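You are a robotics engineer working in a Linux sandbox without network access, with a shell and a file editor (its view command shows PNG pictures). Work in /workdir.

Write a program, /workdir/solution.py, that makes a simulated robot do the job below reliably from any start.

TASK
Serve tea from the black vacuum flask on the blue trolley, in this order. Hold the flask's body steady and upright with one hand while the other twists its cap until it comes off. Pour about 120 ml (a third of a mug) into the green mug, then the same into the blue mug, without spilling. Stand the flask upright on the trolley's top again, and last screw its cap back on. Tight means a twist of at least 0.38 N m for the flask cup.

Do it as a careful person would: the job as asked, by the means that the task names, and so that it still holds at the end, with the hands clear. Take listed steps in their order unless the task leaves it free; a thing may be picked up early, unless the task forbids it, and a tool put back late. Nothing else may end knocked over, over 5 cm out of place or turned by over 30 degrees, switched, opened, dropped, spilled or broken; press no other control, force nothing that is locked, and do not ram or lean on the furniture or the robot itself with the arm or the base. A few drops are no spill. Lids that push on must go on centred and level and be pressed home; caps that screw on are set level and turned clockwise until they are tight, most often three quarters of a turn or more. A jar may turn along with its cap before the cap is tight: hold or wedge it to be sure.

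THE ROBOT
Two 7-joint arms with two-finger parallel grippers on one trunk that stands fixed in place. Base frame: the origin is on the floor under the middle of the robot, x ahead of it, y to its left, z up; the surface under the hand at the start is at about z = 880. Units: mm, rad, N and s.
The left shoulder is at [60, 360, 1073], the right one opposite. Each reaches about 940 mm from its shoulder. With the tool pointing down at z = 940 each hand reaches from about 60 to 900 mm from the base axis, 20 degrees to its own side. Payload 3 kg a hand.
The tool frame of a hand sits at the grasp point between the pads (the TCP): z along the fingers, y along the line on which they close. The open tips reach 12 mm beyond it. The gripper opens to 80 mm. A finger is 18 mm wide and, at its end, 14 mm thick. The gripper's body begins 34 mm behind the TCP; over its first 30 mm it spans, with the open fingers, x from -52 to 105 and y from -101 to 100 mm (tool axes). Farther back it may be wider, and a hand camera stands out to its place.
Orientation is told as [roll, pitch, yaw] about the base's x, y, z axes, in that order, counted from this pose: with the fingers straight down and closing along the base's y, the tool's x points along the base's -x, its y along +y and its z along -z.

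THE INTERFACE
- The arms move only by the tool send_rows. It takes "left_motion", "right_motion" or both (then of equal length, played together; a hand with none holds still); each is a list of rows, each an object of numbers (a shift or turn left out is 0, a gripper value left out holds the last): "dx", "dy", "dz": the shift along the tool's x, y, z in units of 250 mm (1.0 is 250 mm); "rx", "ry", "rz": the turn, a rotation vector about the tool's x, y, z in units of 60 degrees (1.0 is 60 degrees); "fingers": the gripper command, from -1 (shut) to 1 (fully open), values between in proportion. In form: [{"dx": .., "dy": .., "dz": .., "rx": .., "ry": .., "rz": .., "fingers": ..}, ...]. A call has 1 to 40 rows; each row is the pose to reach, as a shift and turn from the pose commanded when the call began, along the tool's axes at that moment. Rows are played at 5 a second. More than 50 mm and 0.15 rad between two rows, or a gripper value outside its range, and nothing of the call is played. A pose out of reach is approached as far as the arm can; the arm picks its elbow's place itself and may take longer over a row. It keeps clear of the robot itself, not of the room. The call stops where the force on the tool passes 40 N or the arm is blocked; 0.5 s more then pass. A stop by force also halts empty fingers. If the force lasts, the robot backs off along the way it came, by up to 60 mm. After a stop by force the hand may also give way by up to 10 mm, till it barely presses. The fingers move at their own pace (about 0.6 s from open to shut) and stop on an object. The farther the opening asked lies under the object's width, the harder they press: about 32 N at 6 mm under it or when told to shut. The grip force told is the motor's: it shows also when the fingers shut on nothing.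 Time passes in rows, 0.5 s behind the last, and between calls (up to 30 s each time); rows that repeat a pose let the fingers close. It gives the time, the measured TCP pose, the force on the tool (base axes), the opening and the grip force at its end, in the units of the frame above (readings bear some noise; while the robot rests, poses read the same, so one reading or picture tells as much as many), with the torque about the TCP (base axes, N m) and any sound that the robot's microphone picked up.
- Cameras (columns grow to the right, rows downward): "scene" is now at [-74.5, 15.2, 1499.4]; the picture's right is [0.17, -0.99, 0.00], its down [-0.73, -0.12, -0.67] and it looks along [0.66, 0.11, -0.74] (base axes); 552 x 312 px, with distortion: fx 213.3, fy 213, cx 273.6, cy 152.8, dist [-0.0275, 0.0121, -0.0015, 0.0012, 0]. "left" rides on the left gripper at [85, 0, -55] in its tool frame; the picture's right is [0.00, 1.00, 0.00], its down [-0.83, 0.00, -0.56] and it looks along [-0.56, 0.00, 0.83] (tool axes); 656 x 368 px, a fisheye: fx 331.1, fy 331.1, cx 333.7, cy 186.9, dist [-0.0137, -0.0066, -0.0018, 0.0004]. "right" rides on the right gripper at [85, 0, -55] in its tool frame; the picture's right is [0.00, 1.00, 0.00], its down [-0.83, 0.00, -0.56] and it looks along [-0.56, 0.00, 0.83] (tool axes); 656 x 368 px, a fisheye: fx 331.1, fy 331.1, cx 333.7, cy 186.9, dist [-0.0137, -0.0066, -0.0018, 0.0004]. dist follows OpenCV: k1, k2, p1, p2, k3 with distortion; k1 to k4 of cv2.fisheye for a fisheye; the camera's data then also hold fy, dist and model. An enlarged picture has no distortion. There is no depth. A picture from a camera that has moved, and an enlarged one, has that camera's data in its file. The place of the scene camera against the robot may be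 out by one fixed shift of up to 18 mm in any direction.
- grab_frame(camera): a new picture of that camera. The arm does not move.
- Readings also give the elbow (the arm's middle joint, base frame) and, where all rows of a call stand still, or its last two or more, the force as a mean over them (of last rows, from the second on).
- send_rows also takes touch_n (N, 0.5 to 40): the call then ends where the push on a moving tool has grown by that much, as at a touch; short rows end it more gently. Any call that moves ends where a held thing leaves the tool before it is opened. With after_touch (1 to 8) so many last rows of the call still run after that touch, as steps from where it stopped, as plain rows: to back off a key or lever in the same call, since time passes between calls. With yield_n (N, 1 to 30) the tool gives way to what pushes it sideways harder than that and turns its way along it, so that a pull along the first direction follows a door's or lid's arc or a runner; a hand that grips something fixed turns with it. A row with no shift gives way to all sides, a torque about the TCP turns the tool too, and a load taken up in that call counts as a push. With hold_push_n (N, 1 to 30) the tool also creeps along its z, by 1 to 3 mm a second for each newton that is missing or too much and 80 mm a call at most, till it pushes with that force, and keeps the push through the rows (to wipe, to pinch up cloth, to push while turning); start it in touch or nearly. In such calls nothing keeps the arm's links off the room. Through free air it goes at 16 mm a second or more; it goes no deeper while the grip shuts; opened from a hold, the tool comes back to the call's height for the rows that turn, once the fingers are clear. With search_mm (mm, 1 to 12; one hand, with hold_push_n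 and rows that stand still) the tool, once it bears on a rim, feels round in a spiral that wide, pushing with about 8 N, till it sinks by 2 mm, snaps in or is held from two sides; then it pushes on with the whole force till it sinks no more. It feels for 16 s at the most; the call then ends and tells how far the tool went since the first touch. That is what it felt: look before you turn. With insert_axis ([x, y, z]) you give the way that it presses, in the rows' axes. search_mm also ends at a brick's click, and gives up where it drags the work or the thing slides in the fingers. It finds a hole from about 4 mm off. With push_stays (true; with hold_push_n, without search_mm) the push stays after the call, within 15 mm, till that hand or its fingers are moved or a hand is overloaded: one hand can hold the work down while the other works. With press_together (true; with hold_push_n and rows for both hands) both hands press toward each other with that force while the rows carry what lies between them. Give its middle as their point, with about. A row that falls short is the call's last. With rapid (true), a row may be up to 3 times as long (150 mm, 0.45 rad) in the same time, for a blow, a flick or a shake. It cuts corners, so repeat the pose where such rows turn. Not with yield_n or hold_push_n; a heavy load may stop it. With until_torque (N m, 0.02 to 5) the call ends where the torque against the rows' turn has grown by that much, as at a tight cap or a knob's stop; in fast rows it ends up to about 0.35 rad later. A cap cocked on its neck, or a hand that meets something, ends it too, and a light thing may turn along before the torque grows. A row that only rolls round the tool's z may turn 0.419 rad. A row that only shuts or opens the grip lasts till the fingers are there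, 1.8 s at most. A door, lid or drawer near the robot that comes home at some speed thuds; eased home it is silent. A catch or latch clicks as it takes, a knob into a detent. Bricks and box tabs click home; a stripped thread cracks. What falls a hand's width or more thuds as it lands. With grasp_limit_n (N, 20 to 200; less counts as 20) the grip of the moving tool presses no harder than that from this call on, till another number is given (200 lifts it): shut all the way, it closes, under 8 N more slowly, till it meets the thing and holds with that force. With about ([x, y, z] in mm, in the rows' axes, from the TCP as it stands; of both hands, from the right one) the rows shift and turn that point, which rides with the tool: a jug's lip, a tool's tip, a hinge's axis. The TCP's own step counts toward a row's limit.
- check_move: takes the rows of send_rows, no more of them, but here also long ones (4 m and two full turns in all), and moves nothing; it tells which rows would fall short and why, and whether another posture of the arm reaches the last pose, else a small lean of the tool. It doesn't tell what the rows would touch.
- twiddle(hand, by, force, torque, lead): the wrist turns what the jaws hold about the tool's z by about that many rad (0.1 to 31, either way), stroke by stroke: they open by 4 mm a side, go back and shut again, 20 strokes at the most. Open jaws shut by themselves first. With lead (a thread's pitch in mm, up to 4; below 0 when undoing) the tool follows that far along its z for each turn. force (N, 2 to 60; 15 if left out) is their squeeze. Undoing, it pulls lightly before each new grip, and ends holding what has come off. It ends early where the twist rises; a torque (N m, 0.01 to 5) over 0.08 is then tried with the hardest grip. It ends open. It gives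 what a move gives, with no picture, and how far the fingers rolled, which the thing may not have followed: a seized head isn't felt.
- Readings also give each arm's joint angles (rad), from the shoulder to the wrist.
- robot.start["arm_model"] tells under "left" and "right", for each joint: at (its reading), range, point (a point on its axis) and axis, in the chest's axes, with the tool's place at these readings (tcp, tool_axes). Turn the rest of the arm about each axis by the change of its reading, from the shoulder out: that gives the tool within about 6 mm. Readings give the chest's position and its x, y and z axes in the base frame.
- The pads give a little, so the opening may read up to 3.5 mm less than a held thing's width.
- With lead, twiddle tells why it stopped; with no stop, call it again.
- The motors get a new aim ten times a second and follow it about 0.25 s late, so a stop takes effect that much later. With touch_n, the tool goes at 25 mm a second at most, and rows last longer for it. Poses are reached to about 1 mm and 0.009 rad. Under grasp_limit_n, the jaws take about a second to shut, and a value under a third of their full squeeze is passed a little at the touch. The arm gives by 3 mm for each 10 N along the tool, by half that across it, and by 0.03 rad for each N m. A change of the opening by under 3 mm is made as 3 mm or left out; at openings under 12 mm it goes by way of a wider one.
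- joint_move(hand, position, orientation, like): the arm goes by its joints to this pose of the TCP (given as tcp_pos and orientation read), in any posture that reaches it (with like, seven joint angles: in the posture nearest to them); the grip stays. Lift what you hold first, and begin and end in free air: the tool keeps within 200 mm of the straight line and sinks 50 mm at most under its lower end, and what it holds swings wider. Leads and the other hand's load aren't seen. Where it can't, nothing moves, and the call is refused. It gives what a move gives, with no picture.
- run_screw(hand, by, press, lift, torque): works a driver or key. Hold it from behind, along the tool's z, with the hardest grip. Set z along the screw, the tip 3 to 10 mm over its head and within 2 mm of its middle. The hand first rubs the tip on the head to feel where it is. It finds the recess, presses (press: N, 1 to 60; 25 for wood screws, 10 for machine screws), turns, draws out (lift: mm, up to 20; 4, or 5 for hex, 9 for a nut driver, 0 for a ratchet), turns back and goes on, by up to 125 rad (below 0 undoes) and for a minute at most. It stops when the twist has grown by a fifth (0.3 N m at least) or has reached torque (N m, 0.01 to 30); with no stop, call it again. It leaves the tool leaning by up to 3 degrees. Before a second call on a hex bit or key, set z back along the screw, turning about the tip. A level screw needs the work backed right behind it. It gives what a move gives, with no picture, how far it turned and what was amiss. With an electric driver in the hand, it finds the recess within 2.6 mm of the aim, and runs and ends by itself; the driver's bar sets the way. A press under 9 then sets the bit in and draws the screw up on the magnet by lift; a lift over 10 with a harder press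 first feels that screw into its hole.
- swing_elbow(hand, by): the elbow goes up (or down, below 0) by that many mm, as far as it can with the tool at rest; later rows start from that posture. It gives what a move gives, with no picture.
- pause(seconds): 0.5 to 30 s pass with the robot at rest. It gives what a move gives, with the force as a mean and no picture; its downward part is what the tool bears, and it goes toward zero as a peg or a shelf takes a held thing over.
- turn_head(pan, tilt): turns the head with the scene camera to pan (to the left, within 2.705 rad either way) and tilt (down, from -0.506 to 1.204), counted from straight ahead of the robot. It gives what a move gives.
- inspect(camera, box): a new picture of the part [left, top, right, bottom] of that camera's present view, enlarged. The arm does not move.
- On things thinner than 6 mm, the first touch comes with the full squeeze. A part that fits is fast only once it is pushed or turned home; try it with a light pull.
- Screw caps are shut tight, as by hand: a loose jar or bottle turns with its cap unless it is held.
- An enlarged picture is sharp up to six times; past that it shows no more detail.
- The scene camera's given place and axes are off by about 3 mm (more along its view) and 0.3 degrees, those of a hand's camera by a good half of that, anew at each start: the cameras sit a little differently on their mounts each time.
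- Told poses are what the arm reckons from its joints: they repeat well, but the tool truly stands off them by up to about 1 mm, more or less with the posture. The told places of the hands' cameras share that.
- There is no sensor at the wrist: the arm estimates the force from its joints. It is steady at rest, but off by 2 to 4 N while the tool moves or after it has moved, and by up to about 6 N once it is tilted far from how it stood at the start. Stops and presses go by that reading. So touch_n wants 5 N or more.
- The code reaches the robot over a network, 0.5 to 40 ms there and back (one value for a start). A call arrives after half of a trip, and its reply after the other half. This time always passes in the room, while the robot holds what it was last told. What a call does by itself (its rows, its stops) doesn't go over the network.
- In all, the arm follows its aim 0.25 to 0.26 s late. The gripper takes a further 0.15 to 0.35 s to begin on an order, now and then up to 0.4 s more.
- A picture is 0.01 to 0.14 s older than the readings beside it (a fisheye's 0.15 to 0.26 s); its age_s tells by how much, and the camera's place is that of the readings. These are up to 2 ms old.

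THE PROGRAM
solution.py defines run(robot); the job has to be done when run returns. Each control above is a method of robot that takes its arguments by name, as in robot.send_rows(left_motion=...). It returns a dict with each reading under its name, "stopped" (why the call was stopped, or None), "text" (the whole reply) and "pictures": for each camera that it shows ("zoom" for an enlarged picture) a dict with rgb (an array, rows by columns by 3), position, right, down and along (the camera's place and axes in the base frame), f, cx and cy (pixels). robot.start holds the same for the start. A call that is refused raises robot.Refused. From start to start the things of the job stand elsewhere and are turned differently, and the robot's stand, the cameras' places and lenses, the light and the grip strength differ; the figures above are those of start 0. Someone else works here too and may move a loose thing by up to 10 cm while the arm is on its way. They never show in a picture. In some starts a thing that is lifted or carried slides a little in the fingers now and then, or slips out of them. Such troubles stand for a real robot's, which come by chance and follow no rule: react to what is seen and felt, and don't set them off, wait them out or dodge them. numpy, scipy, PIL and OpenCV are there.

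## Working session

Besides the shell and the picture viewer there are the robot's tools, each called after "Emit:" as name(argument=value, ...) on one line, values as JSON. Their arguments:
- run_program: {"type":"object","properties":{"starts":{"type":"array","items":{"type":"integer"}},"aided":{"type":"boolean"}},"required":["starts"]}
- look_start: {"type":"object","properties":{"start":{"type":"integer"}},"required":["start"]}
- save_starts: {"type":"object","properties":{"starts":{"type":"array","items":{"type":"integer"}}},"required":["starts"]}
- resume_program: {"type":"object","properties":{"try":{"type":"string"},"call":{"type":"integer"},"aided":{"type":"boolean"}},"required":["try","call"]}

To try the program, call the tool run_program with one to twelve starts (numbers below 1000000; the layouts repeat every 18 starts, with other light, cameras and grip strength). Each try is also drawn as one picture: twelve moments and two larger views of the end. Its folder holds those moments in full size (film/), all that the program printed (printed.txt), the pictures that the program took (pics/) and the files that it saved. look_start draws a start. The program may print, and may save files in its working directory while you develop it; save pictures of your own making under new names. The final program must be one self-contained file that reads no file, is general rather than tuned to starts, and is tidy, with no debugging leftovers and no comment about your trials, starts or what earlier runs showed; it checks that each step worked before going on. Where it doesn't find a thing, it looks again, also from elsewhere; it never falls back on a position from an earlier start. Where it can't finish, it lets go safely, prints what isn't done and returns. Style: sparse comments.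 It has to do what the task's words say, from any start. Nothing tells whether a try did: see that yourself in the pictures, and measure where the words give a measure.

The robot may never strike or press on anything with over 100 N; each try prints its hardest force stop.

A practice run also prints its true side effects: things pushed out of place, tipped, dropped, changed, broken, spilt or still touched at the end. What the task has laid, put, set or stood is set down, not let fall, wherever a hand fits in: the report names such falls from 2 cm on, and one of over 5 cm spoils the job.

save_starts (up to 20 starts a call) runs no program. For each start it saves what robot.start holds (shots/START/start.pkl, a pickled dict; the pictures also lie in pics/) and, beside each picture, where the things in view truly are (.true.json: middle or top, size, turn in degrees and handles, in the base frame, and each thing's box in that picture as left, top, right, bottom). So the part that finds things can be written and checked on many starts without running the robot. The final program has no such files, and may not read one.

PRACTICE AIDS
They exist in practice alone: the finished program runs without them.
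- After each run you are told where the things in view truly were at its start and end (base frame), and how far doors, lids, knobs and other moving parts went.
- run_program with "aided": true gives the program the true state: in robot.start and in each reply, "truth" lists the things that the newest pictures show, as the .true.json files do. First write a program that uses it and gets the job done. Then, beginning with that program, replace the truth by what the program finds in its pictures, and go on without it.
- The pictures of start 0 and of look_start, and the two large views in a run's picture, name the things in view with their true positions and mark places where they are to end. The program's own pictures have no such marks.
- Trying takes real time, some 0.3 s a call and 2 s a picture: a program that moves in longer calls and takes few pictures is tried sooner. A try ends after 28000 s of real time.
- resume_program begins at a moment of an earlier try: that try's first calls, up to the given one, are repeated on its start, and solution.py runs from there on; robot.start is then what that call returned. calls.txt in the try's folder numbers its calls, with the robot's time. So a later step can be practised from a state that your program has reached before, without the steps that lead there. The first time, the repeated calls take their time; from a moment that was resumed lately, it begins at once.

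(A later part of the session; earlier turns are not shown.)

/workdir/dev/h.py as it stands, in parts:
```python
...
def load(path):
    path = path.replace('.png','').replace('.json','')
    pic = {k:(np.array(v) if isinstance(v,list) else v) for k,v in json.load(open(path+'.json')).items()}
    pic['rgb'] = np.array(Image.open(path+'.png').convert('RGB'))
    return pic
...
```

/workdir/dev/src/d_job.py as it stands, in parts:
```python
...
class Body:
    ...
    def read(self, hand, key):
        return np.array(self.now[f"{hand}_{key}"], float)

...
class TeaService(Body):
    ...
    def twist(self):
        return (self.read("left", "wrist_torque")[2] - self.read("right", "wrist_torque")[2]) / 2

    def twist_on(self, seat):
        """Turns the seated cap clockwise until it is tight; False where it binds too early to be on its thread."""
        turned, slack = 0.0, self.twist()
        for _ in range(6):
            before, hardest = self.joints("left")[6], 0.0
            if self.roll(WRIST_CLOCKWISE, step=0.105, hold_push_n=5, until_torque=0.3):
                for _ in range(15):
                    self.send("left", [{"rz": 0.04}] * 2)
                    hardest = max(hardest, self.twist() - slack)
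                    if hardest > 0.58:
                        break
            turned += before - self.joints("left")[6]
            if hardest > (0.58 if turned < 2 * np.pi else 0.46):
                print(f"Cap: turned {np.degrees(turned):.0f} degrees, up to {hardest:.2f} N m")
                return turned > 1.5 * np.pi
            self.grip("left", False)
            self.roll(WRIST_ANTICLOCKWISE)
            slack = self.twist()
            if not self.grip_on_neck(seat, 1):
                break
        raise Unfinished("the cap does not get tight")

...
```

```bash
cd /workdir; for s in 3 2 7 10 14; do echo "== $s"; grep -E "HELD|MOVED|heard|left the tool|> (make_room|tip_cap|seat_cap|cap_from_neck|fetch_cap|lower_cap)|! " runs/036_start$s/dev.txt | cut -c1-170; done
```

```text
== 3
      #30 t=30.9 HELD vacuum flask [ 1.71 -0.11  5.3 ] tilt 0 at [ 480. -142. 1002.] open 71.0 force 37.0
      #36 t=41.8 HELD flask cup [ 0.6  -0.02  5.7 ] tilt 0 at [ 480. -142. 1102.] open 71.5 force 37.3
      #44 t=54.8 HELD flask cup [-0.27 -0.1   7.1 ] tilt 0 at [ 479. -142. 1104.] open 71.5 force 37.2
#51 t=65.8 > lower_cap
      #55 t=75.3 HELD flask cup [-6.7  -0.1  32.11] tilt 0 at [ 479. -142. 1106.] open 70.1 force 37.5
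#67 t=99.4 > fetch_cap
      #79 t=115.5 HELD flask cup [-0.1   0.01  6.8 ] tilt 0 at [553. 139. 914.] open 71.0 force 37.0
      #82 t=120.0 HELD flask cup [-7.5  -0.11 30.4 ] tilt 0 at [553. 139. 914.] open 70.1 force 36.8
#83 t=127.5 > seat_cap
      #88 t=142.3 HELD flask cup [-3.6  -0.27 30.1 ] tilt 11 at [ 486. -141. 1146.] open 70.1 force 36.9
#92 t=146.7 > seat_cap
      #102 t=167.3 MOVED flask cup [ 483. -142. 1157.] -> [ 481. -143. 1106.] yaw -36.0 tilt 0; L [478.8, -142.5, 1186.9] R [480.1, -147.9, 1004.0]
      #104 t=173.3 HELD flask cup [-1.02  0.09  5.89] tilt 0 at [ 480. -142. 1106.] open 71.3 force 36.6
#108 t=178.9 > seat_cap
      #116 t=197.7 HELD flask cup [-0.37  0.48  5.9 ] tilt 0 at [ 480. -143. 1106.] open 70.8 force 37.2
      #121 t=212.9 HELD flask cup [ 0.05 -0.3   6.1 ] tilt 0 at [ 480. -144. 1103.] open 70.8 force 36.7
== 2
      #30 t=30.0 HELD vacuum flask [2.4 0.2 5.7] tilt 0 at [ 377.  -89. 1002.] open 72.6 force 30.8
      #36 t=41.3 HELD flask cup [0.03 0.   6.6 ] tilt 0 at [ 377.  -89. 1102.] open 71.4 force 31.2
      #44 t=54.4 HELD flask cup [-0.31  0.23  7.  ] tilt 0 at [ 377.  -89. 1104.] open 72.3 force 31.0
      #48 send_rows t=63.2 STOP stopped in row 10 (left hand): the held thing left the tool; the commanded pose is now the measured one
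      #48 t=63.2 MOVED flask cup [ 377.  -89. 1112.] -> [ 377.  -89. 1106.] yaw 68.0 tilt 0; L [377.2, -88.8, 1194.1] R [377.0, -94.4, 1004.2]
      #54 t=74.0 HELD flask cup [-0.23 -0.28  7.1 ] tilt 0 at [ 377.  -89. 1106.] open 71.4 force 31.2
#58 t=79.8 > lower_cap
      #59 t=81.2 MOVED flask cup [ 377.  -90. 1185.] -> [ 377.  -89. 1106.] yaw -76.0 tilt 0; L [376.9, -89.6, 1193.5] R [376.8, -94.5, 1004.2]
#99 t=139.4 > cap_from_neck
      #105 t=150.0 HELD flask cup [-0.06 -0.04  6.8 ] tilt 0 at [ 377.  -89. 1106.] open 71.4 force 30.7
#109 t=154.7 > lower_cap
#120 t=180.5 > fetch_cap
      #132 t=194.5 HELD flask cup [-1.02 -0.22  7.7 ] tilt 0 at [377.  51. 914.] open 71.0 force 30.7
#133 t=200.0 > seat_cap
      #140 t=211.4 HELD flask cup [-0.84  0.03  6.6 ] tilt 0 at [ 378.  -89. 1106.] open 71.0 force 31.1
      #160 t=231.9 HELD flask cup [-0.89  0.07  5.2 ] tilt 0 at [ 378.  -89. 1105.] open 72.3 force 31.1
      #180 t=251.9 HELD flask cup [-0.01  0.23  5.8 ] tilt 0 at [ 377.  -89. 1104.] open 72.3 force 30.8
      #193 t=271.9 HELD vacuum flask [ 2.3  -0.19  8.2 ] tilt 0 at [ 378.  -87. 1002.] open 71.0 force 27.0
== 7
      #31 t=32.4 HELD vacuum flask [2.01 0.01 5.6 ] tilt 0 at [ 623.  -39. 1002.] open 71.5 force 35.0
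#31 t=32.4 > make_room
      #37 t=39.9 MOVED flask cup [ 623.  -39. 1102.] -> [ 624.  -39. 1118.] yaw -144.0 tilt 0; L [552.5, 156.3, 1343.2] R [623.5, -45.2, 1020.6]
      #39 t=41.1 MOVED flask cup [ 624.  -39. 1118.] -> [ 603.  -49. 1119.] yaw -144.0 tilt 0; L [552.5, 156.4, 1343.1] R [602.2, -55.7, 1021.7]
      #41 t=42.1 MOVED flask cup [ 603.  -49. 1119.] -> [ 584.  -61. 1119.] yaw -144.0 tilt 0; L [552.6, 156.5, 1343.1] R [583.4, -66.8, 1021.8]
      #43 t=43.3 MOVED flask cup [ 584.  -61. 1119.] -> [ 561.  -72. 1120.] yaw -144.0 tilt 0; L [552.5, 156.3, 1343.1] R [561.9, -78.2, 1022.4]
      #45 t=44.3 MOVED flask cup [ 561.  -72. 1120.] -> [ 543.  -84. 1118.] yaw -144.0 tilt 0; L [552.6, 156.4, 1343.1] R [542.0, -89.7, 1020.6]
      #47 t=45.4 MOVED flask cup [ 543.  -84. 1118.] -> [ 522.  -96. 1120.] yaw -144.0 tilt 0; L [552.4, 156.4, 1343.2] R [521.2, -101.4, 1022.2]
      #49 t=46.6 MOVED flask cup [ 522.  -96. 1120.] -> [ 501. -105. 1119.] yaw -144.0 tilt 0; L [552.5, 156.4, 1343.1] R [501.3, -111.2, 1021.0]
      #51 t=47.7 MOVED flask cup [ 501. -105. 1119.] -> [ 482. -118. 1120.] yaw -144.0 tilt 0; L [552.5, 156.4, 1343.2] R [481.9, -123.0, 1022.4]
      #53 t=48.8 MOVED flask cup [ 482. -118. 1120.] -> [ 462. -129. 1119.] yaw -144.0 tilt 0; L [552.6, 156.5, 1343.1] R [461.2, -134.3, 1021.5]
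      #55 t=49.9 MOVED flask cup [ 462. -129. 1119.] -> [ 440. -140. 1120.] yaw -144.0 tilt 0; L [552.6, 156.4, 1343.2] R [439.6, -145.6, 1022.0]
      #57 t=51.0 MOVED flask cup [ 440. -140. 1120.] -> [ 421. -151. 1119.] yaw -144.0 tilt 0; L [552.5, 156.5, 1343.1] R [420.6, -156.4, 1021.3]
      #59 t=52.1 MOVED flask cup [ 421. -151. 1119.] -> [ 401. -163. 1120.] yaw -144.0 tilt 0; L [552.5, 156.3, 1343.2] R [400.3, -168.5, 1022.0]
      #61 t=53.2 MOVED flask cup [ 401. -163. 1120.] -> [ 391. -168. 1118.] yaw -144.0 tilt 0; L [552.2, 156.2, 1343.2] R [390.4, -173.9, 1020.3]
      #66 t=57.1 MOVED flask cup [ 391. -168. 1118.] -> [ 390. -168. 1102.] yaw -144.0 tilt 0; L [552.2, 156.3, 1343.3] R [389.3, -173.5, 1004.0]
      #72 t=63.2 HELD vacuum flask [ 2.  -0.5  5.7] tilt 0 at [ 389. -168. 1002.] open 71.4 force 34.1
      #78 t=81.4 HELD flask cup [ 0.31 -0.52  6.  ] tilt 0 at [ 389. -168. 1102.] open 70.8 force 34.8
      #86 t=94.4 HELD flask cup [-1.04 -0.12  7.3 ] tilt 0 at [ 388. -168. 1104.] open 71.1 force 34.6
#93 t=105.7 > lower_cap
      #97 t=114.9 HELD flask cup [-7.81 -0.09 32.32] tilt 0 at [ 388. -168. 1106.] open 70.0 force 35.4
#109 t=139.0 > fetch_cap
      #121 t=154.9 HELD flask cup [0.55 0.16 6.9 ] tilt 0 at [374. 127. 914.] open 71.1 force 35.2
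      #124 t=159.4 HELD flask cup [-7.09  0.32 31.18] tilt 0 at [374. 127. 914.] open 70.2 force 34.4
#125 t=167.2 > seat_cap
      #133 t=188.3 HELD flask cup [0.51 0.07 5.9 ] tilt 0 at [ 388. -168. 1106.] open 71.1 force 35.0
      #138 t=204.2 HELD flask cup [0.23 0.25 5.5 ] tilt 0 at [ 388. -168. 1103.] open 71.1 force 34.9
== 10
      #32 t=31.8 HELD vacuum flask [2.9  0.59 5.5 ] tilt 0 at [ 538. -221. 1002.] open 72.7 force 37.1
      #37 t=35.5 HELD vacuum flask [20.6   0.38  5.6 ] tilt 0 at [ 538. -221. 1002.] open 72.4 force 37.0
      #39 t=36.5 MOVED flask cup [ 538. -221. 1102.] -> [ 519. -211. 1102.] yaw 151.0 tilt 0; L [567.6, 96.4, 1342.7] R [519.4, -216.6, 1022.9]
      #41 t=37.7 MOVED flask cup [ 519. -211. 1102.] -> [ 498. -201. 1107.] yaw 151.0 tilt 0; L [567.3, 96.6, 1342.9] R [498.4, -206.4, 1027.9]
      #43 t=38.5 MOVED flask cup [ 498. -201. 1107.] -> [ 498. -201. 1102.] yaw 151.0 tilt 0; L [567.3, 96.5, 1342.9] R [498.3, -206.1, 1022.5]
      #53 t=46.3 HELD vacuum flask [2.6  0.32 5.5 ] tilt 0 at [ 498. -201. 1002.] open 72.5 force 36.7
      #59 t=57.4 HELD flask cup [-0.53 -0.62  6.9 ] tilt 0 at [ 499. -200. 1102.] open 72.2 force 37.5
      #67 t=70.2 HELD flask cup [-0.79 -0.6   7.99] tilt 0 at [ 498. -200. 1104.] open 71.8 force 37.0
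#74 t=81.0 > lower_cap
      #75 t=82.1 MOVED flask cup [ 499. -202. 1187.] -> [ 498. -201. 1106.] yaw 117.0 tilt 0; L [499.0, -201.6, 1193.9] R [498.3, -206.4, 1004.6]
#116 t=150.0 > cap_from_neck
      #122 t=160.6 HELD flask cup [-0.59 -0.36  7.  ] tilt 0 at [ 498. -201. 1106.] open 72.2 force 36.7
#126 t=165.3 > lower_cap
#137 t=193.2 > fetch_cap
      #149 t=209.1 HELD flask cup [0.21 0.06 8.  ] tilt 0 at [420. -20. 914.] open 72.2 force 36.2
#150 t=215.6 > seat_cap
      #157 t=226.7 HELD flask cup [ 0.25 -0.09  5.9 ] tilt 0 at [ 498. -201. 1106.] open 72.2 force 37.0
      #177 t=253.5 HELD flask cup [0.4  0.28 5.9 ] tilt 0 at [ 498. -201. 1104.] open 70.6 force 36.7
== 14
      #30 t=30.4 HELD vacuum flask [ 3.7  -0.31  5.6 ] tilt 0 at [ 504. -115. 1002.] open 71.1 force 42.3
      #36 t=41.0 HELD flask cup [ 0.05 -0.31  8.  ] tilt 0 at [ 504. -115. 1102.] open 72.0 force 42.4
      #44 t=55.7 HELD flask cup [ 0.79 -0.03  8.4 ] tilt 0 at [ 504. -115. 1104.] open 72.0 force 42.3
      #48 t=63.7 HELD flask cup [-1.15  0.05 26.8 ] tilt 0 at [ 504. -114. 1168.] open 71.4 force 39.7
      #54 t=73.4 HELD flask cup [-0.31  0.09  7.9 ] tilt 0 at [ 504. -115. 1106.] open 72.0 force 42.4
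#58 t=79.3 > lower_cap
      #59 t=80.8 MOVED flask cup [ 505. -114. 1186.] -> [ 504. -116. 1106.] yaw 136.0 tilt 0; L [504.1, -114.8, 1194.4] R [503.6, -121.3, 1005.6]
#99 t=139.3 > cap_from_neck
      #105 t=149.8 HELD flask cup [ 0.21 -0.02  8.1 ] tilt 0 at [ 504. -116. 1106.] open 71.1 force 41.7
#109 t=154.6 > lower_cap
#119 t=180.5 > fetch_cap
      #131 t=194.7 HELD flask cup [0.04 0.66 8.3 ] tilt 0 at [384. -15. 914.] open 72.2 force 42.0
#132 t=200.6 > seat_cap
      #139 t=212.6 HELD flask cup [-0.59  0.32  7.6 ] tilt 0 at [ 504. -115. 1106.] open 72.2 force 42.2
      #144 t=227.7 HELD flask cup [-0.41 -0.17  8.2 ] tilt 0 at [ 504. -116. 1103.] open 71.7 force 42.3
```

```bash
cd /workdir; cat > dev/t81.py <<'EOF'
import pickle, sys, numpy as np
L = pickle.load(open(sys.argv[1] + '/log.pkl', 'rb'))
for r in L:
    if int(sys.argv[2]) <= r['n'] <= int(sys.argv[3]):
        T = {t['name']: t for t in r.get('truth') or []}
        f, c = T.get('vacuum flask', {}), T.get('flask cup', {})
        print(r['n'], r['t'], 'q7 %.2f' % r['left_joint angles'][6], 'Lz %.1f' % r['left_tcp_pos'][2], 'tqL %.2f tqR %.2f' % (r['left_wrist_torque'][2], r['right_wrist_torque'][2]), 'tw %.2f' % ((r['left_wrist_torque'][2] - r['right_wrist_torque'][2]) / 2), 'FL', r['left_wrist_force'], 'o', r['left_opening'], r['right_opening'], 'yaw', f.get('yaw'), c.get('yaw'), 'cz', c.get('centre', [0]*3)[2], (r['stopped'] or '')[:50])
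EOF
python3 dev/t81.py runs/036_start2 136 201
```

```text
136 202.9 q7 1.30 Lz 1191.7 tqL 0.14 tqR -0.05 tw 0.10 FL [-0.2, -0.1, 0.1] o 71.0 72.3 yaw -31.0 96.0 cz 1184.0 
137 207.9 q7 1.31 Lz 1113.2 tqL -0.02 tqR 0.01 tw -0.01 FL [-2.6, -1.4, 1.6] o 71.0 72.3 yaw -31.0 96.0 cz 1106.0 stopped in row 23 (left hand): the force on the to
138 209.1 q7 1.31 Lz 1113.1 tqL 0.10 tqR -0.15 tw 0.12 FL [-1.1, -1.3, 0.9] o 80.0 72.3 yaw -31.0 96.0 cz 1106.0 
139 209.8 q7 1.30 Lz 1112.6 tqL -0.03 tqR -0.09 tw 0.03 FL [-1.1, -0.1, 1.8] o 80.0 72.3 yaw -31.0 96.0 cz 1106.0 
140 211.4 q7 1.30 Lz 1112.6 tqL -0.05 tqR -0.10 tw 0.03 FL [-1.4, -0.5, 1.9] o 71.0 72.3 yaw -31.0 96.0 cz 1106.0 
141 213.1 q7 0.87 Lz 1112.4 tqL -0.21 tqR -0.05 tw -0.08 FL [-0.5, -1.1, 0.8] o 71.0 72.3 yaw -31.0 71.0 cz 1105.0 stopped in row 5 (left hand): the torque grew by t
142 214.1 q7 0.83 Lz 1112.3 tqL 0.01 tqR -0.14 tw 0.08 FL [-0.7, -0.2, 0.0] o 71.0 72.3 yaw -32.0 69.0 cz 1105.0 
143 215.0 q7 0.79 Lz 1112.3 tqL -0.03 tqR -0.10 tw 0.04 FL [-0.9, 0.3, 0.2] o 71.0 72.3 yaw -32.0 66.0 cz 1105.0 
144 215.9 q7 0.74 Lz 1112.3 tqL -0.05 tqR -0.06 tw 0.00 FL [0.2, -0.9, -0.5] o 71.0 72.3 yaw -31.0 64.0 cz 1105.0 
145 216.8 q7 0.71 Lz 1112.3 tqL -0.04 tqR -0.12 tw 0.04 FL [0.3, -0.2, 1.3] o 71.0 72.3 yaw -32.0 62.0 cz 1105.0 
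146 217.7 q7 0.66 Lz 1112.2 tqL 0.06 tqR -0.09 tw 0.07 FL [1.1, -1.6, 1.8] o 71.0 72.3 yaw -32.0 59.0 cz 1105.0 
147 218.6 q7 0.62 Lz 1112.2 tqL 0.12 tqR -0.14 tw 0.13 FL [0.5, 0.2, 0.7] o 71.0 72.3 yaw -32.0 57.0 cz 1105.0 
148 219.6 q7 0.58 Lz 1112.2 tqL 0.05 tqR -0.14 tw 0.10 FL [-0.9, -2.1, 1.2] o 71.0 72.3 yaw -32.0 54.0 cz 1105.0 
149 220.5 q7 0.53 Lz 1112.1 tqL 0.08 tqR -0.13 tw 0.11 FL [0.6, -0.3, 0.6] o 71.0 72.3 yaw -32.0 52.0 cz 1105.0 
150 221.4 q7 0.50 Lz 1112.1 tqL -0.06 tqR -0.12 tw 0.03 FL [-0.2, -0.6, 0.4] o 71.0 72.3 yaw -32.0 50.0 cz 1105.0 
151 222.3 q7 0.45 Lz 1112.1 tqL 0.12 tqR -0.16 tw 0.14 FL [0.9, -0.6, 1.4] o 71.0 72.3 yaw -32.0 47.0 cz 1105.0 
152 223.2 q7 0.41 Lz 1112.1 tqL 0.03 tqR -0.18 tw 0.10 FL [-0.5, 0.2, 0.6] o 71.0 72.3 yaw -32.0 45.0 cz 1105.0 
153 224.1 q7 0.37 Lz 1112.1 tqL 0.15 tqR -0.16 tw 0.15 FL [-0.1, 0.1, 0.0] o 71.0 72.3 yaw -32.0 42.0 cz 1105.0 
154 225.1 q7 0.33 Lz 1112.0 tqL 0.26 tqR -0.21 tw 0.23 FL [0.5, 0.4, -0.3] o 71.0 72.3 yaw -32.0 40.0 cz 1105.0 
155 226.0 q7 0.28 Lz 1112.0 tqL 0.14 tqR -0.15 tw 0.15 FL [0.3, 1.1, -0.5] o 71.0 72.3 yaw -32.0 37.0 cz 1105.0 
156 226.9 q7 0.24 Lz 1111.9 tqL 0.20 tqR -0.24 tw 0.22 FL [0.3, 0.6, 0.9] o 71.0 72.3 yaw -32.0 35.0 cz 1105.0 
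157 228.2 q7 0.24 Lz 1112.0 tqL 0.09 tqR -0.12 tw 0.10 FL [-0.5, 0.8, 0.6] o 80.0 72.3 yaw -32.0 35.0 cz 1105.0 
158 229.3 q7 1.31 Lz 1112.0 tqL 0.03 tqR -0.16 tw 0.10 FL [0.2, -1.1, 1.8] o 80.0 72.3 yaw -32.0 35.0 cz 1105.0 
159 230.1 q7 1.30 Lz 1110.1 tqL -0.01 tqR -0.12 tw 0.06 FL [-0.5, -1.1, 1.2] o 80.0 72.3 yaw -32.0 35.0 cz 1105.0 
160 231.9 q7 1.31 Lz 1110.2 tqL -0.03 tqR -0.09 tw 0.03 FL [0.2, -0.2, 0.6] o 72.3 72.3 yaw -32.0 35.0 cz 1105.0 
161 233.4 q7 1.05 Lz 1110.0 tqL 0.16 tqR -0.07 tw 0.12 FL [-0.5, 1.0, 0.7] o 72.3 72.3 yaw -32.0 20.0 cz 1105.0 stopped in row 3 (left hand): the torque grew by t
162 234.3 q7 1.01 Lz 1110.0 tqL 0.26 tqR -0.20 tw 0.23 FL [0.3, -0.3, 0.6] o 72.3 72.3 yaw -32.0 18.0 cz 1105.0 
163 235.2 q7 0.97 Lz 1110.0 tqL 0.10 tqR -0.07 tw 0.09 FL [1.0, 0.5, -0.1] o 72.3 72.3 yaw -32.0 16.0 cz 1105.0 
164 236.1 q7 0.93 Lz 1109.9 tqL 0.12 tqR -0.21 tw 0.16 FL [1.3, -1.1, -0.3] o 72.3 72.3 yaw -32.0 13.0 cz 1105.0 
165 237.0 q7 0.89 Lz 1109.9 tqL -0.03 tqR -0.16 tw 0.07 FL [-0.4, -2.0, 1.0] o 72.3 72.3 yaw -32.0 11.0 cz 1105.0 
166 237.9 q7 0.85 Lz 1109.9 tqL 0.18 tqR -0.17 tw 0.17 FL [0.8, -1.7, 1.3] o 72.3 72.3 yaw -32.0 9.0 cz 1105.0 
167 238.9 q7 0.80 Lz 1109.8 tqL 0.21 tqR -0.15 tw 0.18 FL [0.4, 0.7, -0.7] o 72.3 72.3 yaw -32.0 6.0 cz 1105.0 
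168 239.8 q7 0.76 Lz 1109.8 tqL 0.09 tqR -0.14 tw 0.12 FL [0.1, 0.4, -0.5] o 72.3 72.3 yaw -32.0 4.0 cz 1105.0 
169 240.7 q7 0.72 Lz 1109.8 tqL 0.20 tqR -0.14 tw 0.17 FL [0.4, 0.6, 0.4] o 72.3 72.3 yaw -32.0 1.0 cz 1105.0 
170 241.6 q7 0.68 Lz 1109.8 tqL 0.20 tqR -0.12 tw 0.16 FL [0.5, 0.0, -0.3] o 72.3 72.3 yaw -32.0 -1.0 cz 1105.0 
171 242.5 q7 0.64 Lz 1109.7 tqL 0.21 tqR -0.20 tw 0.21 FL [-0.4, 0.5, 2.5] o 72.3 72.3 yaw -32.0 -3.0 cz 1105.0 
172 243.4 q7 0.59 Lz 1109.7 tqL 0.08 tqR -0.09 tw 0.08 FL [0.1, 0.7, 0.1] o 72.3 72.3 yaw -32.0 -6.0 cz 1105.0 
173 244.4 q7 0.55 Lz 1109.7 tqL 0.08 tqR -0.10 tw 0.09 FL [-1.0, 0.3, 0.4] o 72.3 72.3 yaw -32.0 -9.0 cz 1104.0 
174 245.3 q7 0.51 Lz 1109.7 tqL 0.03 tqR -0.16 tw 0.10 FL [-0.6, 0.0, 1.1] o 72.3 72.3 yaw -32.0 -11.0 cz 1105.0 
175 246.2 q7 0.47 Lz 1109.7 tqL 0.01 tqR -0.17 tw 0.09 FL [0.1, 1.2, 1.5] o 72.3 72.3 yaw -32.0 -13.0 cz 1104.0 
176 247.1 q7 0.43 Lz 1109.6 tqL 0.03 tqR -0.12 tw 0.07 FL [-0.1, 0.1, 0.5] o 72.3 72.3 yaw -32.0 -15.0 cz 1104.0 
177 248.4 q7 0.42 Lz 1109.6 tqL -0.01 tqR -0.11 tw 0.05 FL [-0.2, 0.0, 0.5] o 80.0 72.3 yaw -32.0 -16.0 cz 1104.0 
178 249.6 q7 1.31 Lz 1109.7 tqL 0.15 tqR -0.12 tw 0.14 FL [0.5, -0.7, 0.0] o 80.0 72.3 yaw -32.0 -16.0 cz 1104.0 
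179 250.3 q7 1.30 Lz 1109.7 tqL 0.07 tqR -0.12 tw 0.10 FL [0.9, -1.9, 0.6] o 80.0 72.3 yaw -32.0 -16.0 cz 1104.0 
180 251.9 q7 1.29 Lz 1109.8 tqL 0.15 tqR -0.21 tw 0.18 FL [1.1, -1.5, 0.4] o 72.3 72.3 yaw -32.0 -16.0 cz 1104.0 
181 260.5 q7 -2.77 Lz 1106.6 tqL 0.08 tqR -0.02 tw 0.05 FL [1.3, 2.4, 2.0] o 72.3 72.3 yaw -32.0 110.0 cz 1102.0 stopped in row 39 (left hand): the torque grew by 
182 261.4 q7 -2.80 Lz 1106.6 tqL 0.36 tqR -0.39 tw 0.38 FL [0.8, 0.7, 0.9] o 72.3 72.3 yaw -33.0 109.0 cz 1102.0 
183 262.3 q7 -2.84 Lz 1106.6 tqL 0.63 tqR -0.36 tw 0.49 FL [1.3, 0.9, 0.0] o 72.3 72.3 yaw -33.0 107.0 cz 1102.0 
184 263.3 q7 -2.88 Lz 1106.6 tqL 0.51 tqR -0.43 tw 0.47 FL [-0.5, -0.4, 1.0] o 72.3 72.3 yaw -33.0 104.0 cz 1102.0 
185 264.2 q7 -2.92 Lz 1106.6 tqL 0.58 tqR -0.53 tw 0.55 FL [-0.8, -1.2, -0.1] o 72.3 72.3 yaw -33.0 102.0 cz 1102.0 
186 265.1 q7 -2.96 Lz 1106.5 tqL 0.71 tqR -0.54 tw 0.62 FL [1.1, -1.6, -0.4] o 72.3 72.3 yaw -33.0 100.0 cz 1102.0 
187 266.0 q7 -3.00 Lz 1106.5 tqL 0.62 tqR -0.59 tw 0.60 FL [1.3, -0.3, 0.7] o 72.3 72.3 yaw -34.0 98.0 cz 1102.0 
188 266.9 q7 -3.04 Lz 1106.5 tqL 0.74 tqR -0.59 tw 0.67 FL [-0.3, -1.3, 0.6] o 72.3 72.3 yaw -34.0 95.0 cz 1102.0 
189 267.9 q7 -3.08 Lz 1106.5 tqL 0.83 tqR -0.58 tw 0.70 FL [-1.2, -1.1, 1.5] o 72.3 72.3 yaw -34.0 93.0 cz 1102.0 
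190 268.8 q7 -3.13 Lz 1106.5 tqL 0.53 tqR -0.52 tw 0.53 FL [-0.8, -1.2, 0.1] o 72.3 72.0 yaw -36.0 90.0 cz 1102.0 
191 269.7 q7 -3.17 Lz 1106.5 tqL 0.35 tqR -0.50 tw 0.42 FL [0.8, 1.3, 2.8] o 72.3 71.4 yaw -38.0 88.0 cz 1102.0 
192 270.6 q7 -3.21 Lz 1106.8 tqL 0.72 tqR -0.98 tw 0.85 FL [-0.5, 1.0, 0.5] o 72.3 71.0 yaw -40.0 86.0 cz 1102.0 
193 271.9 q7 -3.23 Lz 1106.8 tqL 0.01 tqR -0.30 tw 0.15 FL [0.9, -0.4, 0.4] o 80.0 71.0 yaw -39.0 87.0 cz 1102.0 
194 273.2 q7 -3.24 Lz 1151.4 tqL 0.17 tqR -0.33 tw 0.25 FL [-0.4, -0.8, 1.2] o 80.0 71.0 yaw -39.0 87.0 cz 1102.0 
195 274.1 q7 -3.24 Lz 1189.9 tqL 0.13 tqR -0.35 tw 0.24 FL [0.4, 0.5, 0.8] o 80.0 71.0 yaw -39.0 87.0 cz 1102.0 
196 279.2 q7 -1.04 Lz 1342.3 tqL 0.13 tqR -0.20 tw 0.17 FL [0.0, -0.1, 0.5] o 80.0 71.0 yaw -39.0 87.0 cz 1102.0 
197 280.5 q7 -1.04 Lz 1343.1 tqL 0.16 tqR -0.10 tw 0.13 FL [-0.3, -0.5, 0.6] o 80.0 80.0 yaw -39.0 87.0 cz 1102.0 
198 283.2 q7 -1.04 Lz 1343.1 tqL 0.15 tqR 0.00 tw 0.07 FL [-0.3, -0.4, 0.7] o 80.0 80.0 yaw -39.0 87.0 cz 1102.0 
199 284.2 q7 -1.04 Lz 1343.1 tqL 0.14 tqR 0.00 tw 0.07 FL [-0.3, -0.4, 0.7] o 80.0 80.0 yaw -39.0 87.0 cz 1102.0 
201 286.1 q7 -1.04 Lz 1343.2 tqL 0.15 tqR -0.02 tw 0.08 FL [1.0, -0.1, 1.5] o 80.0 80.0 yaw -39.0 87.0 cz 1102.0 
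```

```bash
cd /workdir; python3 -c "
import pickle; st=pickle.load(open('shots/3/start.pkl','rb')); print(st['arm_model']['left']['range'])"
cat > dev/t82.py <<'EOF'
import glob, re
for f in sorted(glob.glob('/workdir/runs/0[23]*/dev.txt')):
    t = open(f).read()
    if '> twist_on' in t:
        part = t[t.rindex('> twist_on'):]
        print(f[14:-8], part.count('the torque grew'), end=' | ')
EOF
python3 dev/t82.py
```

```text
[[-2.86234, 2.86234], [-1.72788, 1.72788], [-2.86234, 2.86234], [0.10472, 3.03687], [-2.86234, 2.86234], [-0.57596, 3.12414], [-3.64774, 2.07694]]
022_start19 1 | 022_start22 1 | 022_start23 1 | 022_start25 2 | 022_start27 1 | 022_start28 2 | 022_start29 1 | 022_start30 1 | 022_start31 1 | 022_start32 2 | 022_start33 1 | 025_start34 1 | 025_start36 1 | 026_start14 1 | 026_start17 1 | 026_start20 1 | 026_start24 2 | 026_start3 1 | 026_start35 1 | 026_start37 2 | 026_start38 1 | 026_start39 1 | 026_start40 1 | 026_start6 1 | 026_start8 1 | 027_start0 1 | 027_start1 4 | 027_start12 1 | 027_start13 1 | 027_start2 2 | 027_start4 1 | 027_start5 1 | 027_start9 1 | 028_start0 1 | 028_start1 2 | 028_start11 1 | 028_start12 1 | 028_start13 1 | 028_start15 1 | 028_start2 2 | 028_start7 2 | 029_start1 2 | 029_start10 1 | 029_start11 2 | 029_start16 1 | 029_start18 1 | 029_start21 1 | 029_start26 1 | 029_start4 1 | 029_start5 1 | 029_start9 1 | 033_start114 1 | 034_start114 1 | 035_start0 2 | 035_start1 1 | 035_start12 2 | 035_start14 1 | 035_start15 1 | 035_start2 1 | 035_start4 1 | 035_start5 1 | 035_start6 1 | 035_start8 1 | 035_start9 2 | 036_start10 2 | 036_start14 1 | 036_start2 3 | 036_start3 1 | 036_start7 1 | 036_start9 1 | 
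```

```bash
cd /workdir; python3 - <<'EOF'
p='dev/src/d_job.py'; s=open(p).read()
old='''        turned, slack = 0.0, self.twist()
        for _ in range(6):'''
new='''        turned, slack = 0.0, self.twist()
        for _ in range(10):'''
assert old in s; s=s.replace(old,new)
open(p,'w').write(s)
EOF
dev/build.sh; cp solution.py dev/final_v6.py; rm -rf dev/src_v6; cp -r dev/src dev/src_v6; md5sum solution.py; diff dev/final_v5.py solution.py
```

```text
1598 solution.py
c54adcdc9f7c4fa5a5d5a302d3ee2360  solution.py
20c20
< GRIP_H, GRIP_DEPTH, CAP_DEPTH, CLEARANCE = 120.0, 5.5, 26.0, 17.0
---
> GRIP_H, GRIP_DEPTH, CAP_DEPTH, CLEARANCE, OVER_NECK = 120.0, 5.5, 26.0, 17.0, 85.0
25c25
< POSTS = {"flask": [(64, FLASK_H + 7)], "cap": [(48, 2 * CAP_R)],
---
> POSTS = {"flask": [(64, FLASK_H)], "cap": [(48, 2 * CAP_R)],
468c468
< CAP_SKIN = np.vstack([HAND_SKIN, rings([(CAP_R, 40)], 12)])
---
> CAP_SKIN = np.vstack([HAND_SKIN, rings([(CAP_R, 54)], 12)])  # With room for a cap that slides in the fingers.
789c789
<             azimuth = plan_cap_grip(arm, q, trolley, xy, way, obstacles, 12, slants=slants)
---
>             azimuth = plan_cap_grip(arm, q, trolley, xy, way, obstacles, 7 if len(slants) else 12, slants=slants)
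900c900,904
<         return bool(self.play(hand, steps(self.pose(hand), pose, 4, 0.04), touch_n=newtons))
---
>         for _ in range(2):
>             touched = bool(self.play(hand, steps(self.pose(hand), pose, 4, 0.04), touch_n=newtons))
>             if touched or apart(self.pose(hand)[0], pose[0]) < 3:
>                 break
>         return touched
1254c1258
<         self.go("left", raised(seat, 80))
---
>         self.go("left", raised(seat, OVER_NECK))
1288c1292
<             if self.lift_cap(seat, 80):
---
>             if self.lift_cap(seat, OVER_NECK):
1292c1296
<                 self.go("left", self.over_cap(seat, 80), mm=15)
---
>                 self.go("left", self.over_cap(seat, OVER_NECK), mm=15)
1302c1306
<         self.go("left", raised(seat, 80))
---
>         self.go("left", raised(seat, OVER_NECK))
1334c1338,1340
<         return plan_cap_grip(*self.planner("left"), xy, way, self.right_side(), 0, azimuths)
---
>         plan = partial(plan_cap_grip, *self.planner("left"), xy, way, self.right_side(), 0, azimuths)
>         for_tipping = plan(SLANTS) if lies(axis) else None
>         return plan() if for_tipping is None else for_tipping
1402c1408
<     def seat_cap(self, seat):
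---
>     def seat_cap(self, seat, aside):
1404,1406c1410,1413
<         def on_lip():
<             return self.holds("left") and self.pose("left")[0][2] > seat[0][2] + 16
<         if not self.carry_cap([self.over_cap(seat, 80)]):
---
>         def held_over(height):
>             return self.holds("left") and self.pose("left")[0][2] > seat[0][2] + height
>         aim, lip = (seat[0] + aside, seat[1]), FLASK_H - CAPPED_H + CAP_H - 8
>         if not self.carry_cap([self.over_cap(aim, OVER_NECK)]):
1409,1411c1416,1418
<         self.play("left", [self.over_cap(seat, 78)])
<         self.feel("left", self.over_cap(seat, -8), 12)
<         if on_lip():
---
>         self.play("left", [self.over_cap(aim, OVER_NECK - 2)])
>         self.feel("left", self.over_cap(aim, -8), 12)
>         if held_over(lip):
1413c1420,1421
<         if not on_lip() and self.grip_on_neck(seat, 4) and not on_lip():
---
>         # A cap that has slid in the fingers keeps the hand high; only a fresh grip tells how deep it sits.
>         if not held_over(lip) and self.grip_on_neck(seat, 4) and not held_over(16):
1424c1432
<         for _ in range(6):
---
>         for _ in range(10):
1444c1452
<         for _ in range(5):
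---
>         for aside in [np.zeros(3), *circle(0, 4, full_turn(3))] * 2:
1448c1456
<             if self.seat_cap(seat):
---
>             if self.seat_cap(seat, aside):
```

Emit:
run_program(starts=[118,119,120,121,122,123,124,125,126,127,128,129], aided=false)

```text
start 118: the program ran to its end; ended at 320 s after 414 calls; force stops 0; side effects: none; picture: runs/037_start118/film.png
truly, at the start (base frame, mm): vacuum flask middle [538.0, -221.0, 1002.0], turned 152.0 degrees; enamel mug middle [555.0, 77.0, 923.0], turned 3.0 degrees; enamel mug middle [699.0, -56.0, 923.0], turned -10.0 degrees; hoist trolley top top [600.0, -70.0, 883.0], turned 90.0 degrees; flask cup middle [538.0, -221.0, 1102.0], turned 152.0 degrees
truly, at the end (base frame, mm): vacuum flask middle [499.0, -199.0, 1002.0], turned 151.0 degrees; enamel mug middle [555.0, 77.0, 923.0], turned 3.0 degrees; enamel mug middle [699.0, -56.0, 923.0], turned -10.0 degrees; hoist trolley top top [600.0, -70.0, 883.0], turned 90.0 degrees; flask cup middle [499.0, -199.0, 1102.0], turned -95.0 degrees
The green mug: 121 ml
The blue mug: 124 ml
Cap: turned 337 degrees, up to 0.58 N m
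Tea is served.

start 119: the program ran to its end; ended at 324 s after 398 calls; force stops 0; side effects: none; picture: runs/037_start119/film.png
truly, at the start (base frame, mm): vacuum flask middle [337.0, -176.0, 1002.0], turned -72.0 degrees; enamel mug middle [425.0, 61.0, 923.0], turned 167.0 degrees; enamel mug middle [582.0, 163.0, 923.0], turned 11.0 degrees; hoist trolley top top [600.0, 30.0, 883.0], turned 90.0 degrees; flask cup middle [337.0, -176.0, 1102.0], turned -72.0 degrees
truly, at the end (base frame, mm): vacuum flask middle [380.0, -135.0, 1002.0], turned -99.0 degrees; enamel mug middle [425.0, 61.0, 923.0], turned 167.0 degrees; enamel mug middle [582.0, 163.0, 923.0], turned 11.0 degrees; hoist trolley top top [600.0, 30.0, 883.0], turned 90.0 degrees; flask cup middle [380.0, -135.0, 1102.0], turned 31.0 degrees
The green mug: 124 ml
The blue mug: 121 ml
Cap: turned 355 degrees, up to 0.60 N m
Tea is served.

start 120: the program ran to its end; ended at 349 s after 429 calls; force stops 0; side effects: none; picture: runs/037_start120/film.png
truly, at the start (base frame, mm): vacuum flask middle [501.0, -172.0, 1002.0], turned -107.0 degrees; enamel mug middle [552.0, 89.0, 923.0], turned 79.0 degrees; enamel mug middle [876.0, 93.0, 923.0], turned -148.0 degrees; hoist trolley top top [650.0, -20.0, 883.0], turned 90.0 degrees; flask cup middle [501.0, -172.0, 1102.0], turned -107.0 degrees
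truly, at the end (base frame, mm): vacuum flask middle [502.0, -173.0, 1002.0], turned -109.0 degrees; enamel mug middle [552.0, 89.0, 923.0], turned 79.0 degrees; enamel mug middle [876.0, 93.0, 923.0], turned -148.0 degrees; hoist trolley top top [650.0, -20.0, 883.0], turned 90.0 degrees; flask cup middle [502.0, -173.0, 1102.0], turned -2.0 degrees
The green mug: 124 ml
The blue mug: 119 ml
Cap: turned 345 degrees, up to 0.59 N m
Tea is served.

start 121: the program ran to its end; ended at 345 s after 438 calls; force stops 0; side effects: none; picture: runs/037_start121/film.png
truly, at the start (base frame, mm): vacuum flask middle [556.0, -123.0, 1002.0], turned 86.0 degrees; enamel mug middle [379.0, 114.0, 923.0], turned -44.0 degrees; enamel mug middle [719.0, 205.0, 923.0], turned -169.0 degrees; hoist trolley top top [600.0, 30.0, 883.0], turned 90.0 degrees; flask cup middle [556.0, -123.0, 1102.0], turned 86.0 degrees
truly, at the end (base frame, mm): vacuum flask middle [557.0, -123.0, 1002.0], turned 89.0 degrees; enamel mug middle [379.0, 114.0, 923.0], turned -44.0 degrees; enamel mug middle [719.0, 205.0, 923.0], turned -169.0 degrees; hoist trolley top top [600.0, 30.0, 883.0], turned 90.0 degrees; flask cup middle [557.0, -123.0, 1102.0], turned 8.0 degrees
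The green mug: 126 ml
The blue mug: 119 ml
Cap: turned 351 degrees, up to 0.69 N m
Tea is served.

start 122: the program ran to its end; ended at 312 s after 386 calls; force stops 0; side effects: none; picture: runs/037_start122/film.png
truly, at the start (base frame, mm): vacuum flask middle [504.0, -115.0, 1002.0], turned 167.0 degrees; enamel mug middle [492.0, 97.0, 923.0], turned 152.0 degrees; enamel mug middle [706.0, -55.0, 923.0], turned -4.0 degrees; hoist trolley top top [600.0, -70.0, 883.0], turned 90.0 degrees; flask cup middle [504.0, -115.0, 1102.0], turned 167.0 degrees
truly, at the end (base frame, mm): vacuum flask middle [505.0, -116.0, 1002.0], turned 167.0 degrees; enamel mug middle [492.0, 97.0, 923.0], turned 152.0 degrees; enamel mug middle [706.0, -55.0, 923.0], turned -4.0 degrees; hoist trolley top top [600.0, -70.0, 883.0], turned 90.0 degrees; flask cup middle [505.0, -116.0, 1102.0], turned -77.0 degrees
The green mug: 122 ml
The blue mug: 120 ml
Cap: turned 344 degrees, up to 0.58 N m
Tea is served.

start 123: the program ran to its end; ended at 290 s after 371 calls; force stops 0; side effects: none; picture: runs/037_start123/film.png
truly, at the start (base frame, mm): vacuum flask middle [467.0, -102.0, 1002.0], turned -168.0 degrees; enamel mug middle [509.0, 17.0, 923.0], turned -171.0 degrees; enamel mug middle [668.0, -48.0, 923.0], turned -179.0 degrees; hoist trolley top top [650.0, -20.0, 883.0], turned 90.0 degrees; flask cup middle [467.0, -102.0, 1102.0], turned -168.0 degrees
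truly, at the end (base frame, mm): vacuum flask middle [467.0, -122.0, 1002.0], turned -168.0 degrees; enamel mug middle [509.0, 17.0, 923.0], turned -171.0 degrees; enamel mug middle [668.0, -48.0, 923.0], turned -179.0 degrees; hoist trolley top top [650.0, -20.0, 883.0], turned 90.0 degrees; flask cup middle [467.0, -122.0, 1102.0], turned -48.0 degrees
The green mug: 115 ml
The blue mug: 116 ml
Cap: turned 343 degrees, up to 0.60 N m
Tea is served.

start 124: the program ran to its end; ended at 369 s after 463 calls; force stops 0; side effects: none; picture: runs/037_start124/film.png
truly, at the start (base frame, mm): vacuum flask middle [538.0, -232.0, 1002.0], turned 10.0 degrees; enamel mug middle [333.0, -23.0, 923.0], turned 4.0 degrees; enamel mug middle [720.0, 98.0, 923.0], turned 5.0 degrees; hoist trolley top top [550.0, -70.0, 883.0], turned 90.0 degrees; flask cup middle [538.0, -232.0, 1102.0], turned 10.0 degrees
truly, at the end (base frame, mm): vacuum flask middle [497.0, -193.0, 1002.0], turned 12.0 degrees; enamel mug middle [333.0, -23.0, 923.0], turned 4.0 degrees; enamel mug middle [720.0, 98.0, 923.0], turned 5.0 degrees; hoist trolley top top [550.0, -70.0, 883.0], turned 90.0 degrees; flask cup middle [497.0, -193.0, 1102.0], turned 122.0 degrees
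The green mug: 123 ml
The blue mug: 121 ml
Cap: turned 338 degrees, up to 0.74 N m
Tea is served.

start 125: the program ran to its end; ended at 373 s after 485 calls; force stops 0; side effects: none; picture: runs/037_start125/film.png
truly, at the start (base frame, mm): vacuum flask middle [481.0, -98.0, 1002.0], turned 144.0 degrees; enamel mug middle [481.0, 76.0, 923.0], turned 57.0 degrees; enamel mug middle [799.0, 168.0, 923.0], turned -82.0 degrees; hoist trolley top top [600.0, 30.0, 883.0], turned 90.0 degrees; flask cup middle [481.0, -98.0, 1102.0], turned 144.0 degrees
truly, at the end (base frame, mm): vacuum flask middle [481.0, -99.0, 1002.0], turned 141.0 degrees; enamel mug middle [481.0, 76.0, 923.0], turned 57.0 degrees; enamel mug middle [799.0, 168.0, 923.0], turned -82.0 degrees; hoist trolley top top [600.0, 30.0, 883.0], turned 90.0 degrees; flask cup middle [481.0, -99.0, 1102.0], turned -105.0 degrees
The green mug: 140 ml
The blue mug: 116 ml
Cap: turned 356 degrees, up to 0.65 N m
Tea is served.

start 126: the program ran to its end; ended at 340 s after 433 calls; force stops 0; side effects: none; picture: runs/037_start126/film.png
truly, at the start (base frame, mm): vacuum flask middle [475.0, -66.0, 1002.0], turned -3.0 degrees; enamel mug middle [492.0, 143.0, 923.0], turned -106.0 degrees; enamel mug middle [735.0, 83.0, 923.0], turned 1.0 degrees; hoist trolley top top [650.0, -20.0, 883.0], turned 90.0 degrees; flask cup middle [475.0, -66.0, 1102.0], turned -3.0 degrees
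truly, at the end (base frame, mm): vacuum flask middle [441.0, -171.0, 1002.0], turned -13.0 degrees; enamel mug middle [492.0, 143.0, 923.0], turned -106.0 degrees; enamel mug middle [735.0, 83.0, 923.0], turned 1.0 degrees; hoist trolley top top [650.0, -20.0, 883.0], turned 90.0 degrees; flask cup middle [441.0, -171.0, 1102.0], turned 113.0 degrees
The green mug: 119 ml
The blue mug: 120 ml
Cap: turned 341 degrees, up to 0.61 N m
Tea is served.

start 127: the program ran to its end; ended at 312 s after 391 calls; force stops 0; side effects: none; picture: runs/037_start127/film.png
truly, at the start (base frame, mm): vacuum flask middle [463.0, -77.0, 1002.0], turned 34.0 degrees; enamel mug middle [386.0, 125.0, 923.0], turned -122.0 degrees; enamel mug middle [610.0, 124.0, 923.0], turned -64.0 degrees; hoist trolley top top [600.0, -20.0, 883.0], turned 90.0 degrees; flask cup middle [463.0, -77.0, 1102.0], turned 34.0 degrees
truly, at the end (base frame, mm): vacuum flask middle [462.0, -77.0, 1002.0], turned 34.0 degrees; enamel mug middle [386.0, 125.0, 923.0], turned -122.0 degrees; enamel mug middle [610.0, 124.0, 923.0], turned -64.0 degrees; hoist trolley top top [600.0, -20.0, 883.0], turned 90.0 degrees; flask cup middle [462.0, -77.0, 1102.0], turned 148.0 degrees
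The green mug: 129 ml
The blue mug: 117 ml
Cap: turned 355 degrees, up to 0.65 N m
Tea is served.

start 128: the program ran to its end; ended at 365 s after 458 calls; force stops 0; side effects: none; picture: runs/037_start128/film.png
truly, at the start (base frame, mm): vacuum flask middle [377.0, -89.0, 1002.0], turned -31.0 degrees; enamel mug middle [547.0, 7.0, 923.0], turned 28.0 degrees; enamel mug middle [512.0, -194.0, 923.0], turned -78.0 degrees; hoist trolley top top [550.0, -70.0, 883.0], turned 90.0 degrees; flask cup middle [377.0, -89.0, 1102.0], turned -31.0 degrees
truly, at the end (base frame, mm): vacuum flask middle [338.0, -89.0, 1002.0], turned -26.0 degrees; enamel mug middle [547.0, 7.0, 923.0], turned 28.0 degrees; enamel mug middle [512.0, -194.0, 923.0], turned -78.0 degrees; hoist trolley top top [550.0, -70.0, 883.0], turned 90.0 degrees; flask cup middle [338.0, -89.0, 1102.0], turned 174.0 degrees
The green mug: 123 ml
The blue mug: 119 ml
Cap: turned 354 degrees, up to 0.68 N m
Tea is served.

start 129: the program ran to its end; ended at 333 s after 416 calls; force stops 0; side effects: none; picture: runs/037_start129/film.png
truly, at the start (base frame, mm): vacuum flask middle [480.0, -142.0, 1002.0], turned -142.0 degrees; enamel mug middle [394.0, 139.0, 923.0], turned -175.0 degrees; enamel mug middle [773.0, 71.0, 923.0], turned -28.0 degrees; hoist trolley top top [650.0, 30.0, 883.0], turned 90.0 degrees; flask cup middle [480.0, -142.0, 1102.0], turned -142.0 degrees
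truly, at the end (base frame, mm): vacuum flask middle [481.0, -121.0, 1002.0], turned -142.0 degrees; enamel mug middle [394.0, 139.0, 923.0], turned -175.0 degrees; enamel mug middle [773.0, 71.0, 923.0], turned -28.0 degrees; hoist trolley top top [650.0, 30.0, 883.0], turned 90.0 degrees; flask cup middle [481.0, -121.0, 1102.0], turned -26.0 degrees
The green mug: 116 ml
The blue mug: 120 ml
Cap: turned 346 degrees, up to 0.59 N m
Tea is served.
```

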